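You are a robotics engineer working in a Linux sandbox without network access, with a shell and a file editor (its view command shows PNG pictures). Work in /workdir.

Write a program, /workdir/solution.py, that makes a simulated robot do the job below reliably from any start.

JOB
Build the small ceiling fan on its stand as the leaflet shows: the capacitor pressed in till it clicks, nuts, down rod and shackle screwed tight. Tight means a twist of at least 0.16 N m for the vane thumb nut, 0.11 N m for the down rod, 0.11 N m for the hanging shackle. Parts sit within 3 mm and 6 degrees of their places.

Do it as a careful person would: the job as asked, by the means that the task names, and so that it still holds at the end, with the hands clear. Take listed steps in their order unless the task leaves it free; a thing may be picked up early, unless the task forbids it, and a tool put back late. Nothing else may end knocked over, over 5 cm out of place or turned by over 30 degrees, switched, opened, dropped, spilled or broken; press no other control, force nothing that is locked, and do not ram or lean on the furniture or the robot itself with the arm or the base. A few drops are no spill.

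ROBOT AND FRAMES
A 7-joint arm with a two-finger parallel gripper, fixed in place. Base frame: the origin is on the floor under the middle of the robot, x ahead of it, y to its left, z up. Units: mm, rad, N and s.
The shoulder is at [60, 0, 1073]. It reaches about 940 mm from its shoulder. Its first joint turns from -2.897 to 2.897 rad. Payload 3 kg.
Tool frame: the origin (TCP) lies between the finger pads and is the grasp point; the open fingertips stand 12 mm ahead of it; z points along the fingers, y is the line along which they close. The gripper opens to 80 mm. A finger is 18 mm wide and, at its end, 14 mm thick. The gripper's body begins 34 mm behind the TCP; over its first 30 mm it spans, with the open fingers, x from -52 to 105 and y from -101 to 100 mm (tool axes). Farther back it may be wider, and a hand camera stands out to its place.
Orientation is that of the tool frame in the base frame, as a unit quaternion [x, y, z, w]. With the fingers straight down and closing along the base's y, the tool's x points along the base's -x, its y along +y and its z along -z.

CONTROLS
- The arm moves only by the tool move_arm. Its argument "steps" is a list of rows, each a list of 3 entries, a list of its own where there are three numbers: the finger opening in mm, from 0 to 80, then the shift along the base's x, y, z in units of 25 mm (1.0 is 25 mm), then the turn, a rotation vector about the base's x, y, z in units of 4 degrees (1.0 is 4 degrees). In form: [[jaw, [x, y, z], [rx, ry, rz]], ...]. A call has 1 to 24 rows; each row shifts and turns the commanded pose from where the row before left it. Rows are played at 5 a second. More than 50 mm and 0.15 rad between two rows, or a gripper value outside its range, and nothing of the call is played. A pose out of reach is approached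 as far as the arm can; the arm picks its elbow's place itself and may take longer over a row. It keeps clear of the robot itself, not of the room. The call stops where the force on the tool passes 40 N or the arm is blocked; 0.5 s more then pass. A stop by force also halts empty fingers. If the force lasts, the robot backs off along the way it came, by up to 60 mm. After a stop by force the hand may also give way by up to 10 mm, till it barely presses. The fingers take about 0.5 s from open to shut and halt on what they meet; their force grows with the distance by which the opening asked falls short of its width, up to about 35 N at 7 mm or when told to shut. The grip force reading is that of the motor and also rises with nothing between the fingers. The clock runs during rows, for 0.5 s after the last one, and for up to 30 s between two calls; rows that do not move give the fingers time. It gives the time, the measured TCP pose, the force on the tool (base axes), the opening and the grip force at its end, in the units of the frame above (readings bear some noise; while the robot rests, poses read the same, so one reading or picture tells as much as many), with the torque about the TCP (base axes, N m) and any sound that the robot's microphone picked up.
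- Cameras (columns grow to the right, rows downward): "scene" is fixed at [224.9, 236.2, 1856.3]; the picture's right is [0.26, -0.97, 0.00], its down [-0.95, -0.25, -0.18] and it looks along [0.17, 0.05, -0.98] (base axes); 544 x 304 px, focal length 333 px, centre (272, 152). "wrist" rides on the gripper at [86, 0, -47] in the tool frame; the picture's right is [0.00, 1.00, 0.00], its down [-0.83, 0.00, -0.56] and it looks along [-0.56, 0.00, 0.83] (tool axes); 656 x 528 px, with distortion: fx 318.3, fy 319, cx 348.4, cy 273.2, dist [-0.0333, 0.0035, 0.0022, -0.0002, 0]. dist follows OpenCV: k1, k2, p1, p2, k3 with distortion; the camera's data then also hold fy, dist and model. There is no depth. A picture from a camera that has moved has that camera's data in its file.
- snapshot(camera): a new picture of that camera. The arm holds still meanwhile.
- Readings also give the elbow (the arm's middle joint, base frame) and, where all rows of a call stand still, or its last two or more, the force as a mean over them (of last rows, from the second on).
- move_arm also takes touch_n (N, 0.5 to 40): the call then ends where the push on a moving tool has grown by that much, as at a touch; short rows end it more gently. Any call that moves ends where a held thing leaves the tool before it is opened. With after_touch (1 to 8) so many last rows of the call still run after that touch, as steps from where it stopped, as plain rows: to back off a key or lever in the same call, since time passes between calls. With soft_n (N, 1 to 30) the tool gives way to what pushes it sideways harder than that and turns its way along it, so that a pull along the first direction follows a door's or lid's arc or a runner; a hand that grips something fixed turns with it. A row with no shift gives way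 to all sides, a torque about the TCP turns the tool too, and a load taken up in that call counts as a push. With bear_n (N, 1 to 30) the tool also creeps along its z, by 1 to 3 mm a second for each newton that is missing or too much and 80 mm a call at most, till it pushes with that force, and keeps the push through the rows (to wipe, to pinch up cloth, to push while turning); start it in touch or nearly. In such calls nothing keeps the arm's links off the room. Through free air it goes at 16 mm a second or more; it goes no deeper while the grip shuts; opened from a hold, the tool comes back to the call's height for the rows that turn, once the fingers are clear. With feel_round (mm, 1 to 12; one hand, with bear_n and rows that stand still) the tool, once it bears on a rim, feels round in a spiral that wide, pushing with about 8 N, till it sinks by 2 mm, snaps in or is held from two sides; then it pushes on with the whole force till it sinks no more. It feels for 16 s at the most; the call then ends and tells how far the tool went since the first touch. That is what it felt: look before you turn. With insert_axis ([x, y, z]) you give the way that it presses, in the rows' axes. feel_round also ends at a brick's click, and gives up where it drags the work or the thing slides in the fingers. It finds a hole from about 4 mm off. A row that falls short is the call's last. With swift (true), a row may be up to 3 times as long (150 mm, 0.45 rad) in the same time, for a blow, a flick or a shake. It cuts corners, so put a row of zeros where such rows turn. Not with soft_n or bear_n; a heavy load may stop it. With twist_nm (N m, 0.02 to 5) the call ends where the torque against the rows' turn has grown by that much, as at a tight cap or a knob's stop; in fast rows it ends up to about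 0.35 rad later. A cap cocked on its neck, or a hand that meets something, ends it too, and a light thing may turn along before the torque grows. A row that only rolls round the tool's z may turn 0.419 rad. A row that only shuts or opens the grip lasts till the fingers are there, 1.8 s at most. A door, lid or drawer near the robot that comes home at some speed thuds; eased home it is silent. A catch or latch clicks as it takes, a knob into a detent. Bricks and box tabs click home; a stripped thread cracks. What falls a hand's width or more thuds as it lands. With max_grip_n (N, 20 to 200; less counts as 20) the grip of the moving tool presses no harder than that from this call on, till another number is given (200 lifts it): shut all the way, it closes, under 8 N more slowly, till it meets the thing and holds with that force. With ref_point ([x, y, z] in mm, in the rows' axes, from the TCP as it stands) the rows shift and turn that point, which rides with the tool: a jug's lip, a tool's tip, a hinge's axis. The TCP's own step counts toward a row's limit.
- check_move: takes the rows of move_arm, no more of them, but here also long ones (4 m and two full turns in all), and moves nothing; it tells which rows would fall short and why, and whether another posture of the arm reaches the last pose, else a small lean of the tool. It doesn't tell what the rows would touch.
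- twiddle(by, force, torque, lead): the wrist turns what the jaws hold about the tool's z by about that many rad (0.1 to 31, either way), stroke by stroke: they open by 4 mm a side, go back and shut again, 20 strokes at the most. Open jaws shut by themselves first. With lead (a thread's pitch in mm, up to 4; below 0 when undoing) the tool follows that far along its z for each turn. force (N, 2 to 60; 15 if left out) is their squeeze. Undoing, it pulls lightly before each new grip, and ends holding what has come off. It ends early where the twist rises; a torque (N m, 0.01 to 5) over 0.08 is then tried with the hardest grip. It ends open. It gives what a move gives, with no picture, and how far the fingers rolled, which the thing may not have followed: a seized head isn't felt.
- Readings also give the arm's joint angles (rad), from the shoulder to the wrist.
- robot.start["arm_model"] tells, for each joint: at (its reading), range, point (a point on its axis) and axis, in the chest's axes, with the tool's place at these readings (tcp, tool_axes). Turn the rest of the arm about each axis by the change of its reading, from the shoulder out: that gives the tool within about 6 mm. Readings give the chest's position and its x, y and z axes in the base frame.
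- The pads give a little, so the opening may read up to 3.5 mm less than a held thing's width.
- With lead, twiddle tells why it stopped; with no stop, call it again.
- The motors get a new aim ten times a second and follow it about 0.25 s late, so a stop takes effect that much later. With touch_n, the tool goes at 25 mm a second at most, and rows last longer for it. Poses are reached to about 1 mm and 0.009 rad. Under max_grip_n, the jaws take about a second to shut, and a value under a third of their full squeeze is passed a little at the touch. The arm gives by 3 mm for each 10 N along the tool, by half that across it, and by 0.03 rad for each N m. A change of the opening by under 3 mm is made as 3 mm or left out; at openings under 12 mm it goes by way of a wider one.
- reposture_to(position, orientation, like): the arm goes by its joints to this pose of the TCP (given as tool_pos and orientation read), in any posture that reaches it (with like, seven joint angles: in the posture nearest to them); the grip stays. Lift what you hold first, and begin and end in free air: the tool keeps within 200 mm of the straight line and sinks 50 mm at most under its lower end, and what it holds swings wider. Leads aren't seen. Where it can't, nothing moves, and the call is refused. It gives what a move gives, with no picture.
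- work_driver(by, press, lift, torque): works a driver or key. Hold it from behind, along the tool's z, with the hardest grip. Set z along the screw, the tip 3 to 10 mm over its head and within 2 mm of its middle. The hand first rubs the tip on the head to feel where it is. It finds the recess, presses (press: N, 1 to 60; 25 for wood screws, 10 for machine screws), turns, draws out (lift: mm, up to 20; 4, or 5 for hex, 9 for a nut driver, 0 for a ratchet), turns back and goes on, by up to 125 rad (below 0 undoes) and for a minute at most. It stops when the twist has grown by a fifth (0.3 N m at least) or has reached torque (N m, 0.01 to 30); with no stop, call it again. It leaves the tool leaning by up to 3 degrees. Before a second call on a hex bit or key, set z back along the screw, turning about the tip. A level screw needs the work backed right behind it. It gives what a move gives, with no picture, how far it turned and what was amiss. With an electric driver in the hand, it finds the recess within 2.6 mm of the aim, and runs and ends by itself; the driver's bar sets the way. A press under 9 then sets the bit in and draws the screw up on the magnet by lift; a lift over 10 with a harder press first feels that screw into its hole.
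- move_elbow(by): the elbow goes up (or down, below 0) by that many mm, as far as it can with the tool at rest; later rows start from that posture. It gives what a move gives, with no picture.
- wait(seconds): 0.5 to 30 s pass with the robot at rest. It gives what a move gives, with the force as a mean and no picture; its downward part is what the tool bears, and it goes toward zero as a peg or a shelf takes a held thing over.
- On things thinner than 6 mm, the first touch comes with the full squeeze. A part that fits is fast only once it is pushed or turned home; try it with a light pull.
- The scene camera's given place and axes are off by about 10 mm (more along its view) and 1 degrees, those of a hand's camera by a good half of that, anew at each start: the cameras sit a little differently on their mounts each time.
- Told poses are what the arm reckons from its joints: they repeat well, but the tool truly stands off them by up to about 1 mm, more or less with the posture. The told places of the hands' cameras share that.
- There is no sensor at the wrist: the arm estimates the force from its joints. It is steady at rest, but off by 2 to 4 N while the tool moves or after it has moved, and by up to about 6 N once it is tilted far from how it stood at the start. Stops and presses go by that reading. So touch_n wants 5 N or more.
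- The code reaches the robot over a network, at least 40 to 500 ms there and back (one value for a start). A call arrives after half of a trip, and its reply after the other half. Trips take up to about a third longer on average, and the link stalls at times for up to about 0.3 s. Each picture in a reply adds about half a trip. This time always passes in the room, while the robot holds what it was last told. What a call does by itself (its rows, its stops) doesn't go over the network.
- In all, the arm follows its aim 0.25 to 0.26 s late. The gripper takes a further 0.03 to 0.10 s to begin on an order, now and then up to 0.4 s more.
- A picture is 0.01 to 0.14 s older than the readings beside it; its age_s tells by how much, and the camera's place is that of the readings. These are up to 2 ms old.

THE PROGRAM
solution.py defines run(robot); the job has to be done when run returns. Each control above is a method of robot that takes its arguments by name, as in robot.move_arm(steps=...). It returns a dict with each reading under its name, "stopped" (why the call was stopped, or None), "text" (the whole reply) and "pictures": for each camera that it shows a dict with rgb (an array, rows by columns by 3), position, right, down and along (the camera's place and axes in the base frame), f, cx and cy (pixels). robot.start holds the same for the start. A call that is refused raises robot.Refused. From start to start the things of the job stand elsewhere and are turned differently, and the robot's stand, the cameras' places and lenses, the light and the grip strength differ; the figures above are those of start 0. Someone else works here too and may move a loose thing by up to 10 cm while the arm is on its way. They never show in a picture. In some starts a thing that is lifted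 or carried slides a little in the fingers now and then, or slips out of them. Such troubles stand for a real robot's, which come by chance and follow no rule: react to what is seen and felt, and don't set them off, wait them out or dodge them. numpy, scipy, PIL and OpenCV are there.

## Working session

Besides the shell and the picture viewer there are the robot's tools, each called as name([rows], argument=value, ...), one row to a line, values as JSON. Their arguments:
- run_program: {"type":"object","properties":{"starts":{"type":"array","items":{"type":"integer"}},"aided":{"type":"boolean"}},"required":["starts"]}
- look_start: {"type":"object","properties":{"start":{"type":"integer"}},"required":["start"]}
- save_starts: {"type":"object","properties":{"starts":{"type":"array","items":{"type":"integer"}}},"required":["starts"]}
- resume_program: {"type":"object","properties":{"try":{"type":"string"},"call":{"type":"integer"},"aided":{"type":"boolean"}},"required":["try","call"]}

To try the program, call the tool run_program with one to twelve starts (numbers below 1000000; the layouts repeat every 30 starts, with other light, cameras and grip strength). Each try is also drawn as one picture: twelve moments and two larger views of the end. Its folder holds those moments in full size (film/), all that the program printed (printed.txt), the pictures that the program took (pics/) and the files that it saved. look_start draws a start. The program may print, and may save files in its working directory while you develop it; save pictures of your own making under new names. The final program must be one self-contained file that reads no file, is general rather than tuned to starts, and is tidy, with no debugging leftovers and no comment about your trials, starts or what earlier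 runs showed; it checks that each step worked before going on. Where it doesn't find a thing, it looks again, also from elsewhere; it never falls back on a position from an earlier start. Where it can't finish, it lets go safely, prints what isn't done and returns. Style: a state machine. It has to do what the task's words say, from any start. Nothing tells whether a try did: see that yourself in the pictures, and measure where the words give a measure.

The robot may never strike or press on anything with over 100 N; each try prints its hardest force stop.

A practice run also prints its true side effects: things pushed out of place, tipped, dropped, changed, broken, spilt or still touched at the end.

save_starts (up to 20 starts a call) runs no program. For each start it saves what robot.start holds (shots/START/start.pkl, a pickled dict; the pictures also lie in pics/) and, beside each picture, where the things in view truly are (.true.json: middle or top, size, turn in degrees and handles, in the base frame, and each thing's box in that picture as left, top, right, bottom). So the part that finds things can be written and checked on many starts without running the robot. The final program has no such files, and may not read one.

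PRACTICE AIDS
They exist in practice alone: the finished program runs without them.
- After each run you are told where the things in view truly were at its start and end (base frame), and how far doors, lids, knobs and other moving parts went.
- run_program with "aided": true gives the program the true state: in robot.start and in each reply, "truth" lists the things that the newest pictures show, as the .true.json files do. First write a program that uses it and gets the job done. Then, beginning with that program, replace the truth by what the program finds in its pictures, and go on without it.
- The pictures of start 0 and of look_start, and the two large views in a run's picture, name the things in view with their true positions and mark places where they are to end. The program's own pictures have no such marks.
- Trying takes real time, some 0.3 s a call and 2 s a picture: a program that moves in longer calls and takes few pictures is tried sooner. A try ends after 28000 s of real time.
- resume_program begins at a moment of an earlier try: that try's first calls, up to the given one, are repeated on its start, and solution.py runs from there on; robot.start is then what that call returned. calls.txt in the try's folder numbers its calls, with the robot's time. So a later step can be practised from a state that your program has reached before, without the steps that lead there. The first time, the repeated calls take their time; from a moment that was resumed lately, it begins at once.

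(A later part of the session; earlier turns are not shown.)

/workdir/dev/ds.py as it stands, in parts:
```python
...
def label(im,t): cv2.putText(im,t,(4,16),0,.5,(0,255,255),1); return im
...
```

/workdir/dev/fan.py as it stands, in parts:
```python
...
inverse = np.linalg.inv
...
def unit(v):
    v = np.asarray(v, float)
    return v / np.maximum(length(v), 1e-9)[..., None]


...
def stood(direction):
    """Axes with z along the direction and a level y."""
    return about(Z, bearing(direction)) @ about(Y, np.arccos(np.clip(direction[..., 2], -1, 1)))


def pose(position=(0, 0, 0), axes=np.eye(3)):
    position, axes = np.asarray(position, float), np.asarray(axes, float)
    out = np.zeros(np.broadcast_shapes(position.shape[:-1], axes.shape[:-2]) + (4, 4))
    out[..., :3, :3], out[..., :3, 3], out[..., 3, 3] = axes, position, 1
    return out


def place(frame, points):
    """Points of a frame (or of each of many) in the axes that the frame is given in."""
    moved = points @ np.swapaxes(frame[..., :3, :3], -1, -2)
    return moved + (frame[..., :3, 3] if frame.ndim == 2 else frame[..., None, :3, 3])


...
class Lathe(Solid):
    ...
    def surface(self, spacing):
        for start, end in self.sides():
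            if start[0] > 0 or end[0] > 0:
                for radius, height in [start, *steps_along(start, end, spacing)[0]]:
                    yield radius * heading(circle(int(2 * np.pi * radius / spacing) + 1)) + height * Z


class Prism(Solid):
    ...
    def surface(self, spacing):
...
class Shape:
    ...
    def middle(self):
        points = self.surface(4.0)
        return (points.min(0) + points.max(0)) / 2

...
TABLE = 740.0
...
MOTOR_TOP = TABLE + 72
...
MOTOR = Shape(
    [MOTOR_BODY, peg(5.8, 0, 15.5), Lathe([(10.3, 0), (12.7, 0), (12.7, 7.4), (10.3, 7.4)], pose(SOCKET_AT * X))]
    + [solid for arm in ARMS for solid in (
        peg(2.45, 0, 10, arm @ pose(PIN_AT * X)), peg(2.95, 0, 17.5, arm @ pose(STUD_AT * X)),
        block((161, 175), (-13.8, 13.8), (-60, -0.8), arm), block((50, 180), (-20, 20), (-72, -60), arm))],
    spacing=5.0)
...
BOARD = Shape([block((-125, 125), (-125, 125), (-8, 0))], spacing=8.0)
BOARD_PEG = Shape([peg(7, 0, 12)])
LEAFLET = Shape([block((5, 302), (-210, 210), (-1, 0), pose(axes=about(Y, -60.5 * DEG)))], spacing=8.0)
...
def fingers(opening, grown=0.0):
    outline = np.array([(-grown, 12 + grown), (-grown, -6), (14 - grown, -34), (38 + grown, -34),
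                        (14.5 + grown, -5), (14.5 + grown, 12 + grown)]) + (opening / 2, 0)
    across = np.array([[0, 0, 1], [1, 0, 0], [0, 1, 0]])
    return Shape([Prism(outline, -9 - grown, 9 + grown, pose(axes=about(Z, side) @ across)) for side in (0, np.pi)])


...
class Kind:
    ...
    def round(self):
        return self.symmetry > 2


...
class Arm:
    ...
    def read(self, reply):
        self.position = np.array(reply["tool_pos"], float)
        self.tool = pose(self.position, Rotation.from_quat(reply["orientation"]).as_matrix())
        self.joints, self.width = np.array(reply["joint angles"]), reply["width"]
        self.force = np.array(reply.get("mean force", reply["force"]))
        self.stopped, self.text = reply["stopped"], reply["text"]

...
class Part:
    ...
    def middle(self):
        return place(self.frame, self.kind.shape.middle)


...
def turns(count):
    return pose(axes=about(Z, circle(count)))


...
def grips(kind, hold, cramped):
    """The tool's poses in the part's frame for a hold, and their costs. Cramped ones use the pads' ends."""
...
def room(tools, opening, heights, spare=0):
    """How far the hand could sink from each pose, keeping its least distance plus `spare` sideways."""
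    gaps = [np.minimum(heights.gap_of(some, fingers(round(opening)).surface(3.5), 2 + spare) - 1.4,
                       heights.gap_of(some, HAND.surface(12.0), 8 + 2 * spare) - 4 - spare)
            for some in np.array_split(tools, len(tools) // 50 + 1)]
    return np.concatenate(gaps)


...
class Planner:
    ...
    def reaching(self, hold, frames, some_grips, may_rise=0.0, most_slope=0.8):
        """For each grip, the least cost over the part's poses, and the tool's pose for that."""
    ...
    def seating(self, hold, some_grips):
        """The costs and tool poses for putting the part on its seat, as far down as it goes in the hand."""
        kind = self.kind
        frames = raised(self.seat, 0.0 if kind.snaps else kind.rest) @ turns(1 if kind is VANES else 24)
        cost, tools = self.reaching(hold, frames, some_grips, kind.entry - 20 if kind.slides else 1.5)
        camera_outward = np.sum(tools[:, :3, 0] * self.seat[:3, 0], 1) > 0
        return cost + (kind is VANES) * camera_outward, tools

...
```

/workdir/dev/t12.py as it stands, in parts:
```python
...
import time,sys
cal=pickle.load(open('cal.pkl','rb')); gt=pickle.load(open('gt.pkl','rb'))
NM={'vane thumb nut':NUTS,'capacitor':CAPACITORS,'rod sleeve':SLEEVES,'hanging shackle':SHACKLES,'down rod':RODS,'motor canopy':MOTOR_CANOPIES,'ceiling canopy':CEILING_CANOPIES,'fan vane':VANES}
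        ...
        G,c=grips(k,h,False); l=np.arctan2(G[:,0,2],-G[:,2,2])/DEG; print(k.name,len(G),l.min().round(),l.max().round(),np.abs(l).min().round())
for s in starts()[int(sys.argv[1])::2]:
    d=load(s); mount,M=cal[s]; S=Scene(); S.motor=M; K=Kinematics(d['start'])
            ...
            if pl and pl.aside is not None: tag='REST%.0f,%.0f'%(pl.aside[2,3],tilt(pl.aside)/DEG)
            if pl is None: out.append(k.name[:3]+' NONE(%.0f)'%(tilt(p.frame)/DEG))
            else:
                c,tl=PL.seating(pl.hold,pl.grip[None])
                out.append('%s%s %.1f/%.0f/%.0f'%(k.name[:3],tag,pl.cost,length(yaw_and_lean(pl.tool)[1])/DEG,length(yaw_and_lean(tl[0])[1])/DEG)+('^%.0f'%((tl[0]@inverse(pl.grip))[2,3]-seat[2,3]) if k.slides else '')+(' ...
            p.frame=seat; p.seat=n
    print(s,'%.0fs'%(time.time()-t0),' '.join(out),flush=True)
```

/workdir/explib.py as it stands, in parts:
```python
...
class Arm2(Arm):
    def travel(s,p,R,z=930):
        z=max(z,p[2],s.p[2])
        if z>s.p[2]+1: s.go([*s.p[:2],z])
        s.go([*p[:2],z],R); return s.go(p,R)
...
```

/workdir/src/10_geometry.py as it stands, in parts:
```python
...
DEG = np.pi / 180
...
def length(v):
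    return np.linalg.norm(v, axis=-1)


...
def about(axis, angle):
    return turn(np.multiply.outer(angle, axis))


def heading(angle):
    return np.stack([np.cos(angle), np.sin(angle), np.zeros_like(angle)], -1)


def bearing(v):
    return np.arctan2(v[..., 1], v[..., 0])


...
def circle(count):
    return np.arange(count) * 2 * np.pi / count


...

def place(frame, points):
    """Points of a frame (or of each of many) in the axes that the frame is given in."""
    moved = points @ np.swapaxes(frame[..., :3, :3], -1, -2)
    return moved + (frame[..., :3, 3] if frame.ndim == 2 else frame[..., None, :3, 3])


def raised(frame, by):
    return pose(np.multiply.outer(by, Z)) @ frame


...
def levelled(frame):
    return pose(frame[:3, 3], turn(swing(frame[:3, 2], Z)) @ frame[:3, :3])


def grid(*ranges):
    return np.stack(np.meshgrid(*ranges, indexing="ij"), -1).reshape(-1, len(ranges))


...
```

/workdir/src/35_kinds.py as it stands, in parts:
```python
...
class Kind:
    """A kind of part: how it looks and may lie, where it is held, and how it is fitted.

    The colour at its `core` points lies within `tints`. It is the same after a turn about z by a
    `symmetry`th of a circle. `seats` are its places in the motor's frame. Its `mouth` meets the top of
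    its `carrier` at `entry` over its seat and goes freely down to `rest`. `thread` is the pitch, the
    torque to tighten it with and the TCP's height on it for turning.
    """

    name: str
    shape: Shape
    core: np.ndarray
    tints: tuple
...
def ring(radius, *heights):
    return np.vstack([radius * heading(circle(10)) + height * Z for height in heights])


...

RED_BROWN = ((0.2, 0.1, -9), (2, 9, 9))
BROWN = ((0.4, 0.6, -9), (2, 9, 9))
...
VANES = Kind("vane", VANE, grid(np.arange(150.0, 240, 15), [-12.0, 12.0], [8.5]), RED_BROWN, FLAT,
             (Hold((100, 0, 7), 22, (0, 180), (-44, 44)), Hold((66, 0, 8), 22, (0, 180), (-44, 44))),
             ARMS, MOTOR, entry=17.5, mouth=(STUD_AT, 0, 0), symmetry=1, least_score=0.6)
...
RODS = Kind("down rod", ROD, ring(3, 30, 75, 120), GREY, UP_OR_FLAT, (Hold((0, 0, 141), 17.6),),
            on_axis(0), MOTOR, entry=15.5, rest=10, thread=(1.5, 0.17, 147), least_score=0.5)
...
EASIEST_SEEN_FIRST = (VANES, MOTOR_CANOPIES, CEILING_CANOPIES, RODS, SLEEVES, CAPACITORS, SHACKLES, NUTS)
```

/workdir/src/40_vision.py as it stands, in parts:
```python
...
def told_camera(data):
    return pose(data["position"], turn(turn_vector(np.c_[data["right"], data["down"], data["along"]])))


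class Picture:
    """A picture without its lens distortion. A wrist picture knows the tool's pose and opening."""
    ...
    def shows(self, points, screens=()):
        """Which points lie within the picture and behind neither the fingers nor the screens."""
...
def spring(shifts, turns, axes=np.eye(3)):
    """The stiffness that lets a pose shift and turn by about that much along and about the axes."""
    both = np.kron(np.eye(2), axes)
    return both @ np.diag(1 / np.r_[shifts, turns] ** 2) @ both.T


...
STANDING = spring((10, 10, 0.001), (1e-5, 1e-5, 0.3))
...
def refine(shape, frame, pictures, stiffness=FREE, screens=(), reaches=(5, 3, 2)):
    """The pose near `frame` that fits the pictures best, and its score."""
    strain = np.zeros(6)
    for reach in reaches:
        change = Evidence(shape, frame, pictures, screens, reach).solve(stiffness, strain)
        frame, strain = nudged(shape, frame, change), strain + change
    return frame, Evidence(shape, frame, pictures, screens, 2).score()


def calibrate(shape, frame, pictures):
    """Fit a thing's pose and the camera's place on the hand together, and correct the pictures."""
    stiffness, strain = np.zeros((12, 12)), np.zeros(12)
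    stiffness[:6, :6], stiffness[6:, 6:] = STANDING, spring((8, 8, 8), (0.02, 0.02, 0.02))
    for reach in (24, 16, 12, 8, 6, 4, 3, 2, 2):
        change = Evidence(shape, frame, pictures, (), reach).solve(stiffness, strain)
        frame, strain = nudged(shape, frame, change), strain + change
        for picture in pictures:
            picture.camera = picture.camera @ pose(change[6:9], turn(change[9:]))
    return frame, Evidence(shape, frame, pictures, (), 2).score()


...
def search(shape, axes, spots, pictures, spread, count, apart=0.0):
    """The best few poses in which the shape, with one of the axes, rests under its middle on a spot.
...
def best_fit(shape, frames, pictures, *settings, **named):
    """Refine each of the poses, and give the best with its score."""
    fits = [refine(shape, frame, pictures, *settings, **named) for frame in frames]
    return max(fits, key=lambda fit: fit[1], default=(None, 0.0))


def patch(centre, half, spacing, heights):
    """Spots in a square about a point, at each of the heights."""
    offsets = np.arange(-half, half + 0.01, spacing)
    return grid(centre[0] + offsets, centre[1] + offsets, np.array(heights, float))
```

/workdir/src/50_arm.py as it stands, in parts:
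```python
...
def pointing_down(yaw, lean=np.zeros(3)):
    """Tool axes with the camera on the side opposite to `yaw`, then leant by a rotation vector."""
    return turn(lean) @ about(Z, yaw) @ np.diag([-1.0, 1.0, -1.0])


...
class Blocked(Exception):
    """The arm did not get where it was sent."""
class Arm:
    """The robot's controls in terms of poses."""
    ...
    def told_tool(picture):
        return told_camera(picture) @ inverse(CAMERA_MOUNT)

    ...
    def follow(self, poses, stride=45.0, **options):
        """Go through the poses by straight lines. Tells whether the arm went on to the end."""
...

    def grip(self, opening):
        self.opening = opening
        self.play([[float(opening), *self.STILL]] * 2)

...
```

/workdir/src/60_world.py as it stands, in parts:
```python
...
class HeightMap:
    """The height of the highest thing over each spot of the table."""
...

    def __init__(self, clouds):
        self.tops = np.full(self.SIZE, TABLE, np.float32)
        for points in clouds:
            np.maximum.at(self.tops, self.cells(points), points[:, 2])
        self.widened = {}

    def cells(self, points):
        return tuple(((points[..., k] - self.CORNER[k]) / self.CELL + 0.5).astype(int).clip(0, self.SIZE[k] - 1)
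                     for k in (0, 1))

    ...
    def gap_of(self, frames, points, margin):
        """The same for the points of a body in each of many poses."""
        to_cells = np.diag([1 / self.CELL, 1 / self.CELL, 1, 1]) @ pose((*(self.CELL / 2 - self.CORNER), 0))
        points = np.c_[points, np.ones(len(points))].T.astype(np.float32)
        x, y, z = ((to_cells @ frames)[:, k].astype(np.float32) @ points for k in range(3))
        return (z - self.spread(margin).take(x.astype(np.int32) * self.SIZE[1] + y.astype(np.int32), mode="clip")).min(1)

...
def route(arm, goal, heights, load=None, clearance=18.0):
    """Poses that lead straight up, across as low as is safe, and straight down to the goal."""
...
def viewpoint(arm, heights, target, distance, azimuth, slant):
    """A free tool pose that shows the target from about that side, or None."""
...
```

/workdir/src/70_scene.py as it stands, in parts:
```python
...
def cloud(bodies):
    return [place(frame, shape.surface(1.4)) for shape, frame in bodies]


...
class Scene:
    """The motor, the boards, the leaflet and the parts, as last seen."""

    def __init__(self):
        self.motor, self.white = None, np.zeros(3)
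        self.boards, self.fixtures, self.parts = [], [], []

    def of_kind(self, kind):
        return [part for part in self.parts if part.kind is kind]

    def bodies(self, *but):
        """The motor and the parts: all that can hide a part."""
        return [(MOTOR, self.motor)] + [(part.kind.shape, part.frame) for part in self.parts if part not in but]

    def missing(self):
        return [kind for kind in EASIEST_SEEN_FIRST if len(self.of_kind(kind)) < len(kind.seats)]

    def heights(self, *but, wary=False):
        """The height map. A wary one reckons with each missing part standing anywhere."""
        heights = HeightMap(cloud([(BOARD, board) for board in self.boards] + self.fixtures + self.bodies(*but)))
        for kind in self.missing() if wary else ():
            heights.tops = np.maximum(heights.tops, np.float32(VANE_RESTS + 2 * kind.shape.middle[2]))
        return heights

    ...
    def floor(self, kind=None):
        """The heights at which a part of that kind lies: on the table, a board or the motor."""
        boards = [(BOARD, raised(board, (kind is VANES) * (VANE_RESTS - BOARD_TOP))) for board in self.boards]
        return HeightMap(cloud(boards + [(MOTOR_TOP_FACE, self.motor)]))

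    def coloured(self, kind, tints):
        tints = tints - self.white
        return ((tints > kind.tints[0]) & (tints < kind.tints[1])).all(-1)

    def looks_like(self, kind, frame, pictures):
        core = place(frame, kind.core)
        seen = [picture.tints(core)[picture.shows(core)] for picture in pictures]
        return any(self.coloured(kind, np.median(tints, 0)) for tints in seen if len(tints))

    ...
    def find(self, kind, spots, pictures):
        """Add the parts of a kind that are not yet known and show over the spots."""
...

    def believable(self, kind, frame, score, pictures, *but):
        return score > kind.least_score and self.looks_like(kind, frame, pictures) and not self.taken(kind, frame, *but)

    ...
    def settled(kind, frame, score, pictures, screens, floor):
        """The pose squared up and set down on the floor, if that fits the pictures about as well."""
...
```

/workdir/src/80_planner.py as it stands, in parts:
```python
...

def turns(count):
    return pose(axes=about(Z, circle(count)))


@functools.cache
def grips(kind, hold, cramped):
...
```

```bash
cd /workdir/dev && python - <<'E'
s=open('t12.py').read()
s=s.replace("if pl is None: out.append","""if pl is None:
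                h=k.holds[0]; G=grips(k,h,True)[0]; fr=(pose(p.frame[:3,3],stood(p.frame[:3,2])) if k.round else p.frame)@turns(k.symmetry); T=(fr[None]@G[:,None]).reshape(-1,4,4); T=T[-T[:,2,2]>.55]
                rf=H.gap_of(T,fingers(round(h.opening)).surface(3.5),2)-1.4
                print(s,k.name,'at',p.middle,'local',place(inverse(B),p.middle),'axis',(inverse(B)@p.frame)[:3,2],'y',(inverse(B)@p.frame)[:3,1],'picks',np.isfinite(PL.reaching(h,fr,G)[0]).sum(),'room %.1f fing %.1f'%(room(T,h.opening,H).max(),rf.max()),'seats',np.isfinite(PL.seating(h,G)[0]).sum(),'values',PL.values)
            if pl is None: out.append""").replace("    print(s,'%.0fs'","    if 0: print(s,'%.0fs'").replace("[int(sys.argv[1])::2]","")
open('t13.py','w').write(s)
E
python t13.py
```

```text
0 thumb nut at [631.14 289.31 751.  ] local [-93.31 131.98   3.  ] axis [-0.    0.77  0.63] y [-0.7   0.45 -0.56] picks 0 room -4.7 fing 7.8 seats 334 values [ 4.    4.    4.    4.   12.09  9.29 13.56  7.18  8.81 12.31  8.46 12.89  4.   13.64 12.08 11.99  9.11 13.89 13.8  12.34 12.84]
2 vane at [334.95 511.18 765.5 ] local [-560.04  -20.97   17.5 ] axis [0. 0. 1.] y [-1.   -0.03  0.  ] picks 0 room -13.8 fing 16.6 seats 56 values []
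2 thumb nut at [811.85 236.84 755.  ] local [-28.84 122.26   7.  ] axis [ 0.   -0.01  1.  ] y [-0.71  0.71  0.01] picks 0 room 7.1 fing 7.1 seats 334 values [4.   4.   4.   5.25  inf  inf  inf  inf  inf  inf  inf  inf 6.31  inf  inf  inf  inf  inf  inf  inf  inf]
2 thumb nut at [673.49 180.1  755.  ] local [-86.56 -15.7    7.  ] axis [-0.01 -0.02  1.  ] y [-0.71  0.71  0.01] picks 0 room 5.1 fing 6.7 seats 338 values [4.   4.   4.   5.25  inf  inf  inf  inf  inf  inf  inf  inf 6.32  inf  inf  inf  inf  inf  inf  inf  inf]
2 capacitor at [802.95  -1.3  756.  ] local [133.26 -52.43   8.  ] axis [-0.94  0.06  0.35] y [-0.22  0.66 -0.72] picks 105 room 8.9 fing 9.2 seats 301 values [4.   4.   4.   4.12  inf  inf  inf  inf  inf  inf  inf  inf 4.05  inf  inf  inf  inf  inf  inf]
3 shackle at [ 728.28 -571.16  757.  ] local [138.03 137.46   9.  ] axis [ 0.12 -0.98  0.18] y [ 0.98  0.09 -0.18] picks 0 room 11.2 fing 11.2 seats 348 values [  inf   inf   inf   inf 13.06  9.06 13.06  9.06 10.18  7.16 10.18  7.16  4.    4.22  4.    4.22  6.8   6.89  6.68 11.75  8.37  6.99  6.94  6.96  4.    4.19  4.    4.19 11.51 11.53 11.66  7.02 11.68
  7.03  7.08  8.5 ]
4 capacitor at [679.44 127.7  758.  ] local [ 4.91  1.66 10.  ] axis [ 0.04  1.   -0.01] y [-0.78  0.03 -0.62] picks 0 room 0.4 fing 1.9 seats 299 values [ 4.12  4.    4.    4.   16.56 16.47 16.47 11.65 13.29 16.69 16.7  16.7   4.13   inf 17.8  17.33   inf 20.36 18.68 16.94   inf]
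5 capacitor at [825.24 102.3  758.  ] local [106.77   1.49  10.  ] axis [-1.   -0.08  0.03] y [-0.08  0.82 -0.57] picks 0 room -5.2 fing 1.7 seats 300 values [ 5.29  4.23  4.24  4.24 14.71 14.61 10.78  9.78 11.49 14.86 12.   14.9   4.23 14.9  14.76 18.69 12.08 10.78 14.88 16.63 17.83]
6 thumb nut at [806.31 378.58 747.  ] local [-101.7   171.44   -1.  ] axis [-0.01 -0.01  1.  ] y [-0.75  0.66 -0.01] picks 0 room -2.0 fing 6.7 seats 334 values [ 4.51  4.04  4.04  4.35 13.   12.94   inf  8.05  8.06 12.31   inf 12.28  4.27 13.5  15.56   inf  7.03  7.82 13.66   inf 12.16]
8 thumb nut at [866.38  -8.25 749.  ] local [133.53  38.42   1.  ] axis [0.28 0.01 0.96] y [-0.68  0.7   0.19] picks 0 room 2.8 fing 9.0 seats 338 values [ 4.05  4.    4.01  4.02 13.35 13.33   inf  8.4  13.51 13.43   inf 13.6   5.39   inf 16.24 15.71   inf   inf 14.66 14.45   inf]
9 shackle at [878.14 208.84 759.  ] local [131.31 102.16  11.  ] axis [-0.94  0.19  0.29] y [-0.17 -0.98  0.07] picks 0 room 11.0 fing 11.0 seats 348 values [  inf   inf   inf   inf  7.94 10.95  7.94 10.95  9.1   6.1   9.1   6.1   4.46  4.3   4.46  4.3   7.06  6.98  6.7   6.66  6.8   8.4   6.91  6.89  4.45  4.28  4.45  4.28 11.56 11.43  7.65  6.66  6.7
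 11.58  6.97  7.03]
```

```bash
cd /workdir/dev && python - <<'E'
s=open('t13.py').read()
s=s.replace("                print(s,k.name,'at'","""                im=cv2.applyColorMap(np.clip((H.tops-738)*2.6,0,255).astype('u1'),cv2.COLORMAP_TURBO); u,v=H.cells(place(p.frame,k.shape.surface(2.))); im[u,v]=255
                u,v=H.cells(p.middle); dd=unit(np.array([60,0])-p.middle[:2])*60; cv2.line(im,(int(v+dd[1]/2),int(u+dd[0]/2)),(int(v+dd[1]),int(u+dd[0])),(255,0,255),1)
                ims.append(label(np.ascontiguousarray(im[u-95:u+95,v-95:v+95][::-1,::-1]),f'{s} {k.name}'))
                if 0: print(s,k.name,'at'""").replace("cal=pickle","ims=[]; cal=pickle")+"\nsheet(ims,5,scale=2)\n"
open('t14.py','w').write(s)
E
python t14.py
```

```text
(no output)
```

View /workdir/view/a.png

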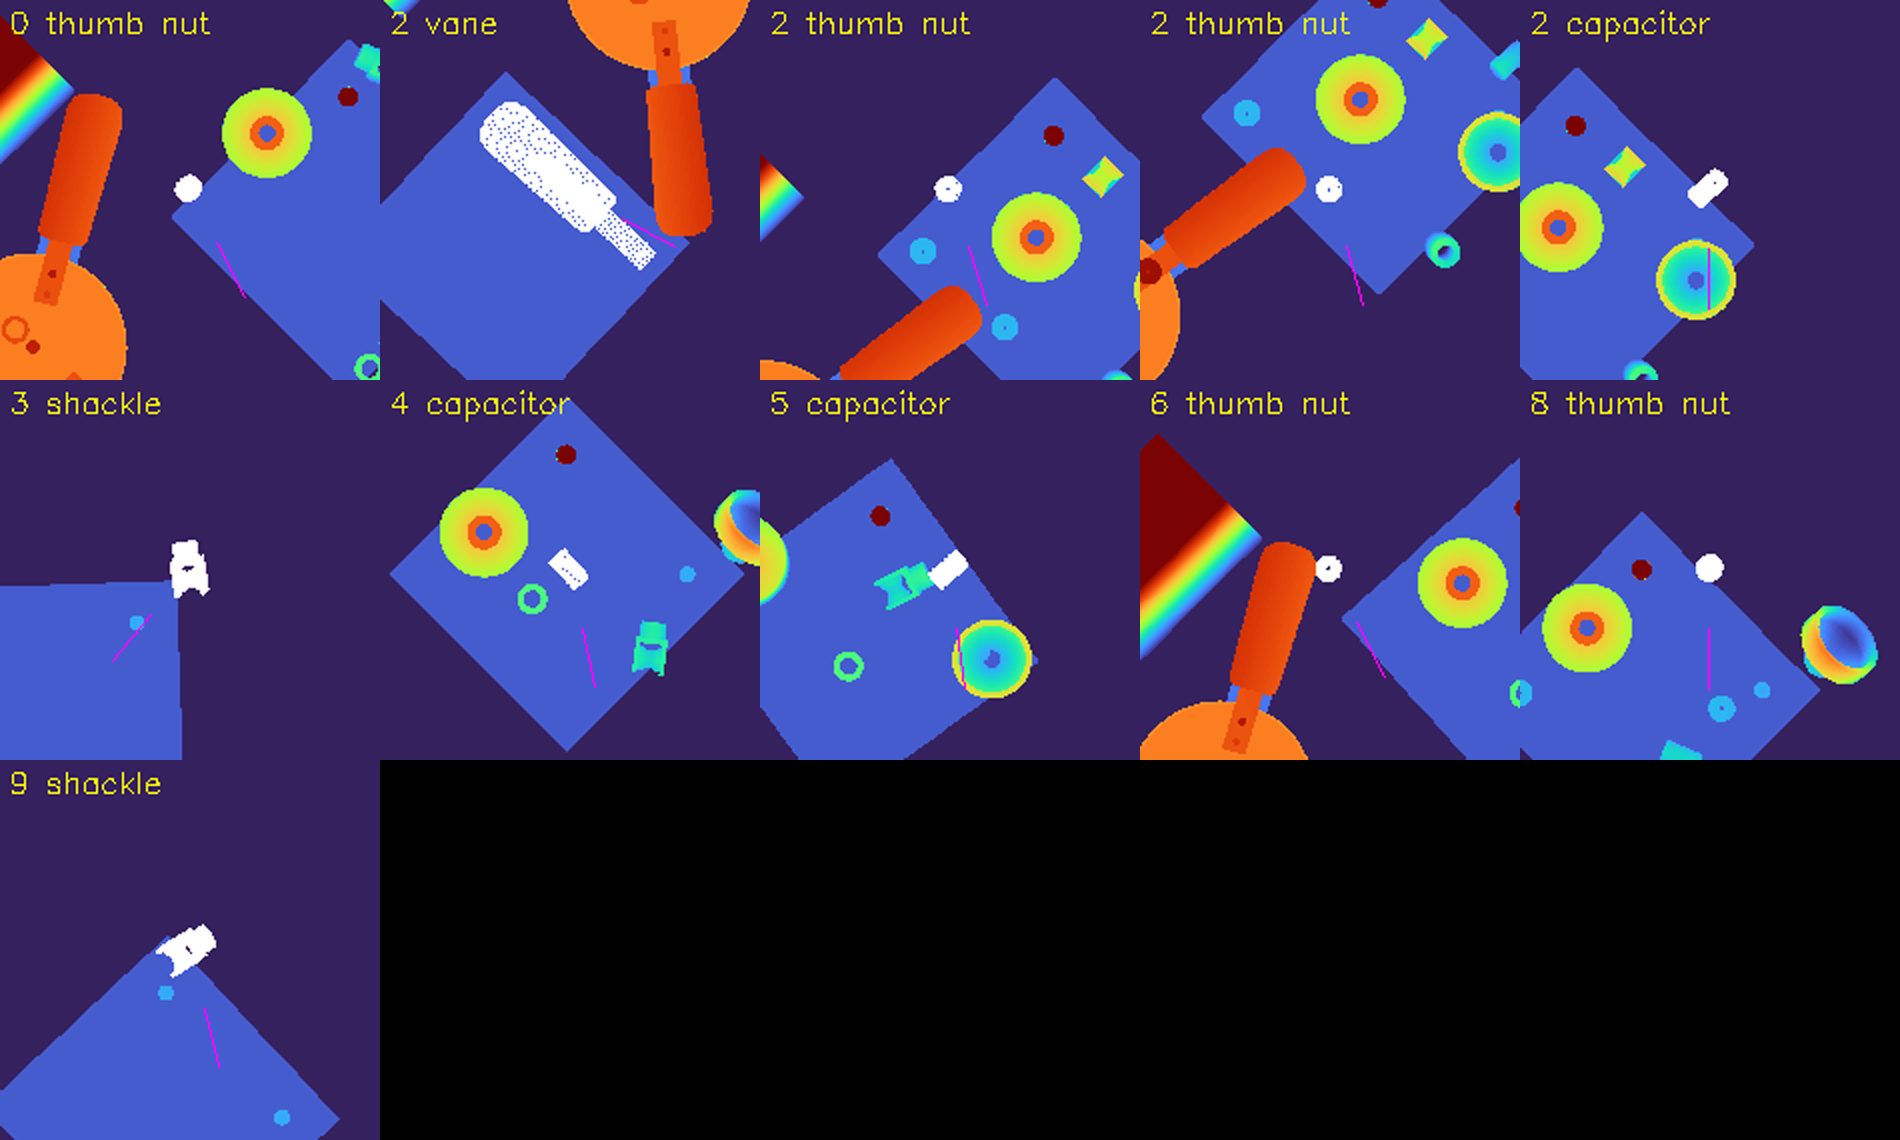

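```bash
cd /workdir && cat > src/85_eyes.py <<'E'
# -------------------------------------------------------------------------- looking about

class NotFound(Exception):
    """A thing does not show where it was looked for."""


class Lookout:
    """Takes the wrist camera round the table and keeps the scene up to date."""

    ALL_ROUND = ((180, 25), (90, 25), (0, 12), (-90, 25))
    MOTOR_VIEWS = ((180, 0, 230), (90, 35, 190), (0, 25, 190), (-90, 35, 190), (180, 55, 190), (180, 30, 160))
    TALLEST = TABLE + 270

    def __init__(self, arm, scene):
        self.arm, self.scene, self.overviews = arm, scene, []
        self.shoulder = arm.kinematics.shoulder

    def look(self, target, distance, sides, heights):
        """Pictures of a point from sides given as (degrees round from the far side, degrees of slant)."""
        pictures = []
        for azimuth, slant in sides:
            tool = viewpoint(self.arm, heights, target, distance,
                             bearing(target - self.shoulder) + azimuth * DEG, slant * DEG)
            if tool is not None:
                self.arm.travel(tool, heights)
                pictures.append(self.arm.picture())
        return pictures

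    def within_reach(self, spots):
        distance = length((spots - self.shoulder)[:, :2])
        return spots[(distance > 280) & (distance < 1000)]

    def guess_motor(self):
        """Where the fixed camera seems to show the motor, and the score."""
        data = self.arm.robot.snapshot(camera="scene")["pictures"]["scene"]
        picture = Picture(data, told_camera(data))
        spots = self.within_reach(patch(self.shoulder, 1000, 8, [TABLE]))
        frames = search(MOTOR, about(Z, circle(20) / 3), spots[picture.shows(spots)], [picture], 5, 8, apart=60)
        return best_fit(MOTOR, frames, [picture], STANDING, reaches=(3, 2))

    def find_motor(self):
        """Find the motor and the leaflet roughly, from high up. The arm steps aside if it is in the way."""
        heights = HeightMap([], self.TALLEST)
        facing = bearing(self.arm.position - self.shoulder)
        for aside in (0.8, -0.8, 1.5, -1.5, 0):
            guess, score = self.guess_motor()
            if score > 0.6:
                self.overviews = self.look(guess[:3, 3] - 72 * Z, 520, [(180, 15)], heights)
                frames = search(MOTOR, about(Z, circle(30) / 3), patch(guess[:3, 3], 72, 4, [TABLE]), self.overviews, 4, 3)
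                motor, score = best_fit(MOTOR, frames, self.overviews, spring((10, 10, 10), (0.01, 0.01, 0.3)))
                if score > 0.5:
                    break
            turned = np.clip(facing + aside, -2.2, 2.2)
            self.arm.travel(pose(self.shoulder + 450 * heading(turned) + 60 * Z, pointing_down(turned)), heights)
        else:
            raise NotFound("the motor")
        self.scene.motor = raised(levelled(motor), MOTOR_TOP - motor[2, 3])
        for side in (0.6, -0.6):
            beside = self.shoulder + about(Z, side) @ (guess[:3, 3] - self.shoulder) * 0.96
            self.overviews += self.look(np.r_[beside[:2], TABLE], 520, [(180, 15)], heights)
        self.find_leaflet(spare=30)

    def find_leaflet(self, spare=0.0):
        """Enter the leaflet, `spare` nearer than it shows. Unseen, it is reckoned with all along the back."""
        motor = self.scene.motor[:3, 3] - 72 * Z
        outward = bearing(motor - self.shoulder)
        spots = patch(motor + 250 * heading(outward), 240, 6, [TABLE])
        frames = search(LEAFLET, about(Z, outward + np.arange(-50, 51, 2) * DEG), spots, self.overviews, 5, 6)
        frame, score = best_fit(LEAFLET, frames, self.overviews, STANDING, self.scene.bodies(), reaches=(8, 5, 3, 2))
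        assumed = pose(motor, about(Z, outward)) @ pose([(150, -200, 0), (150, 200, 0)])
        self.scene.leaflets = [frame @ pose(-spare * X)] if score > 0.55 else list(assumed)

    def measure_motor(self):
        """Measure the motor closely, and with it the camera's place on the hand and the colour of white."""
        scene, pictures = self.scene, []
        heights = scene.heights()
        heights.tops = np.maximum(heights.tops, np.float32(TABLE + 180) * (
            length(grid(*map(np.arange, heights.SIZE)) - np.array(heights.cells(scene.motor[:3, 3])))
            .reshape(heights.SIZE) > 190 / heights.CELL))
        for azimuth, slant, distance in self.MOTOR_VIEWS:
            pictures += self.look(scene.motor[:3, 3], distance, [(azimuth, slant)], heights)
        frame, score = calibrate(MOTOR, scene.motor, pictures)
        if score < 0.55 or len(pictures) < 4:
            raise NotFound("the motor")
        frame = best_fit(MOTOR, frame @ turns(3), pictures, STANDING)[0]
        scene.motor = calibrate(MOTOR, frame, pictures, reaches=(3, 2))[0]
        self.arm.mount = inverse(pictures[0].tool) @ pictures[0].camera
        scene.white = np.median(np.vstack([picture.tints(place(frame, ring(62, 0))) for picture in pictures]), 0)
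        for picture in self.overviews:
            picture.camera = picture.tool @ self.arm.mount
        self.find_leaflet()

    def find_boards(self):
        """Find the two boards, the vanes' first, and the bare table."""
        scene, pictures = self.scene, self.overviews
        spots = self.within_reach(patch(scene.motor[:3, 3], 600, 6, [TABLE]))
        spots = spots[np.abs(length(spots - scene.motor[:3, 3]) - 400) < 190]
        fits = [refine(BOARD, frame, pictures, STANDING)
                for frame in search(BOARD, about(Z, circle(30) / 4), spots, pictures, 5, 5, apart=200)]
        wooden = [(frame, score) for frame, score in fits if score > 0.5 and self.share(frame, WOOD) > 0.5]
        if len(wooden) < 2:
            raise NotFound("the boards")
        boards = [frame for frame, _ in sorted(wooden, key=lambda fit: -fit[1])[:2]]
        scene.boards = sorted(boards, key=lambda board: -self.share(board, RED_BROWN))
        scene.table = self.bare_table(self.within_reach(patch(scene.motor[:3, 3], 700, 5, [TABLE])))

    def share(self, board, tints):
        """The share of a board's top that has such a colour."""
        spots = place(board, patch((0, 0), 110, 5, [0]))
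        return np.concatenate([self.scene.coloured(tints, picture.tints(spots)[picture.shows(spots)])
                               for picture in self.overviews]).mean()

    def bare_table(self, spots):
        """The spots that have the colour of the table round the stand."""
        sample = place(self.scene.motor, np.vstack([radius * heading(circle(3)) - 72 * Z for radius in (130, 140)]))
        colour = np.median(self.overviews[0].tints(sample), 0)
        alike = [(np.abs(picture.tints(spots) - colour) < (0.1, 0.16, 1.2)).all(1) & picture.shows(spots)
                 for picture in self.overviews]
        return spots[np.any(alike, 0)]

    def survey(self, centre, kinds, half=210, sides=ALL_ROUND):
        """Look over the table round a point: correct or forget the loose parts there, and find new ones."""
        scene = self.scene
        pictures = self.look(centre, 330, sides, scene.heights(wary=True))
        scene.review(pictures, centre, half)
        for kind in scene.missing():
            if kind in kinds and pictures:
                scene.find(kind, self.within_reach(patch(centre, half, 4, [TABLE])), pictures)
        return pictures

    def survey_boards(self):
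        vanes, others = (board[:3, 3] for board in self.scene.boards)
        self.survey(others, EASIEST_SEEN_FIRST[1:])
        self.survey(vanes, [VANES], 150, [(120, 20), (-120, 20)])
        self.scene.mark_pegs()


E
python - <<'E'
p='src/60_world.py'; s=open(p).read()
s=s.replace('''    def __init__(self, clouds):
        self.tops = np.full(self.SIZE, TABLE, np.float32)''','''    def __init__(self, clouds, lowest=TABLE):
        self.tops = np.full(self.SIZE, lowest, np.float32)''')
open(p,'w').write(s)
p='src/40_vision.py'; s=open(p).read()
s=s.replace('def calibrate(shape, frame, pictures):','def calibrate(shape, frame, pictures, reaches=(24, 16, 12, 8, 6, 4, 3, 2, 2)):').replace('for reach in (24, 16, 12, 8, 6, 4, 3, 2, 2):','for reach in reaches:')
open(p,'w').write(s)
p='src/35_kinds.py'; s=open(p).read()
s=s.replace('RED_BROWN = (','WOOD = ((0.05, 0.12, -9), (2, 9, 9))\nRED_BROWN = (')
open(p,'w').write(s)
p='src/50_arm.py'; s=open(p).read()
s=s.replace('''    def grip(self, opening):''','''    def travel(self, goal, heights, load=None):
        """Go to a pose over all that is in the way. `load` are the points of a held part."""
        arrived = self.follow(route(self, goal, heights, load), 45.0 if load is None else 30.0)
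        if not arrived or length(self.position - goal[:3, 3]) > 8:
            raise Blocked(self.stopped or "the pose is out of reach")

    def grip(self, opening):''')
open(p,'w').write(s)
p='src/70_scene.py'; s=open(p).read()
s=s.replace('''        self.boards, self.fixtures, self.parts = [], [], []
''','''        self.boards, self.pegs, self.leaflets, self.parts = [], [], [], []
        self.table = np.zeros((0, 3))
''').replace('''        heights = HeightMap(cloud([(BOARD, board) for board in self.boards] + self.fixtures + self.bodies(*but)))
''','''        fixtures = [(shape, frame) for shape, frames in
                    ((BOARD, self.boards), (BOARD_PEG, self.pegs), (LEAFLET, self.leaflets)) for frame in frames]
        heights = HeightMap(cloud(fixtures + self.bodies(*but)))
''').replace('''    def coloured(self, kind, tints):
        tints = tints - self.white
        return ((tints > kind.tints[0]) & (tints < kind.tints[1])).all(-1)
''','''    def mark_pegs(self):
        """The parts board has a peg under the rod, and one at the next corner."""
        board = self.boards[1]
        corners = board @ turns(4) @ pose((85, 85, 0))
        under_rod = [k for k in range(4) for rod in self.of_kind(RODS) if length((corners[k] - rod.frame)[:3, 3]) < 10]
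        self.pegs = list(corners[[under_rod[0], under_rod[0] - 1]] if under_rod else corners)

    def coloured(self, limits, tints):
        tints = tints - self.white
        return ((tints > limits[0]) & (tints < limits[1])).all(-1)
''').replace('self.coloured(kind,','self.coloured(kind.tints,').replace('''    def believable(self''','''    def confirm(self, part, pictures):
        """Measure a part again. Tells whether it still shows about where it was."""
        kind, screens = part.kind, self.bodies(part)
        frame, score = refine(kind.shape, part.frame, pictures, screens=screens, reaches=(8, 5, 3, 2))
        frame, score = self.settled(kind, frame, score, pictures, screens, self.floor(kind))
        found = self.believable(kind, frame, score, pictures, part)
        part.frame = frame if found else part.frame
        return found

    def in_view(self, part, pictures):
        points = place(part.frame, part.kind.shape.surface(4.0))[::5]
        return [picture for picture in pictures if picture.shows(points, self.bodies(part)).mean() > 0.7]

    def review(self, pictures, centre, radius):
        """Forget the loose parts near a point that the pictures should show and do not."""
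        for part in list(self.parts):
            if part.seat is None and length((part.middle - centre)[:2]) < radius:
                showing = self.in_view(part, pictures)
                if len(showing) > 1 and not self.confirm(part, showing):
                    self.parts.remove(part)

    def believable(self''')
open(p,'w').write(s)
p='src/80_planner.py'; s=open(p).read()
s=s.replace('''def turns(count):
    return pose(axes=about(Z, circle(count)))


''','')
open(p,'w').write(s)
p='src/10_geometry.py'; s=open(p).read()
s=s.replace('''def place(frame''','''def turns(count):
    return pose(axes=about(Z, circle(count)))


def place(frame''')
open(p,'w').write(s)
E
cat > dev/collect2.py <<'E'
import pickle,sys,traceback,time
def run(robot):
    sys.stdout=open("log.txt","w"); np.set_printoptions(precision=2,suppress=True,linewidth=200)
    out={'start':robot.start,'pics':[],'truth':[]}; tag=['']
    arm=Arm(robot); S=Scene(); L=Lookout(arm,S)
    def picture():
        o=robot.snapshot(camera='wrist'); d=o['pictures']['wrist']; out['truth']+=o.get('truth',[])
        tool=pose(-arm.camera_offset)@arm.told_tool(d)
        out['pics'].append(dict(tag=tag[0],data=d,tool=tool,width=arm.width,told=arm.tool,joints=arm.joints))
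        return Picture(d,tool@arm.mount,tool,arm.width)
    arm.picture=picture
    try:
        for tag[0],f in (('over',L.find_motor),('motor',L.measure_motor),('b',L.find_boards),('parts',L.survey_boards)):
            t=time.process_time(); f(); print(tag[0],'%.0f'%(time.process_time()-t))
    except Exception: traceback.print_exc(file=sys.stdout)
    out['scene']=dict(motor=S.motor,white=S.white,boards=S.boards,pegs=S.pegs,leaflets=S.leaflets,table=S.table,parts=[(p.kind.name,p.frame) for p in S.parts],mount=arm.mount)
    sys.stdout.flush(); pickle.dump(out,open('scene.pkl','wb'))
E
python build.py dev/collect2.py; python -c "import solution"; df -h /workdir | tail -1
```

```text
/dev/vda        252G  2.2G   79G   3% /
```

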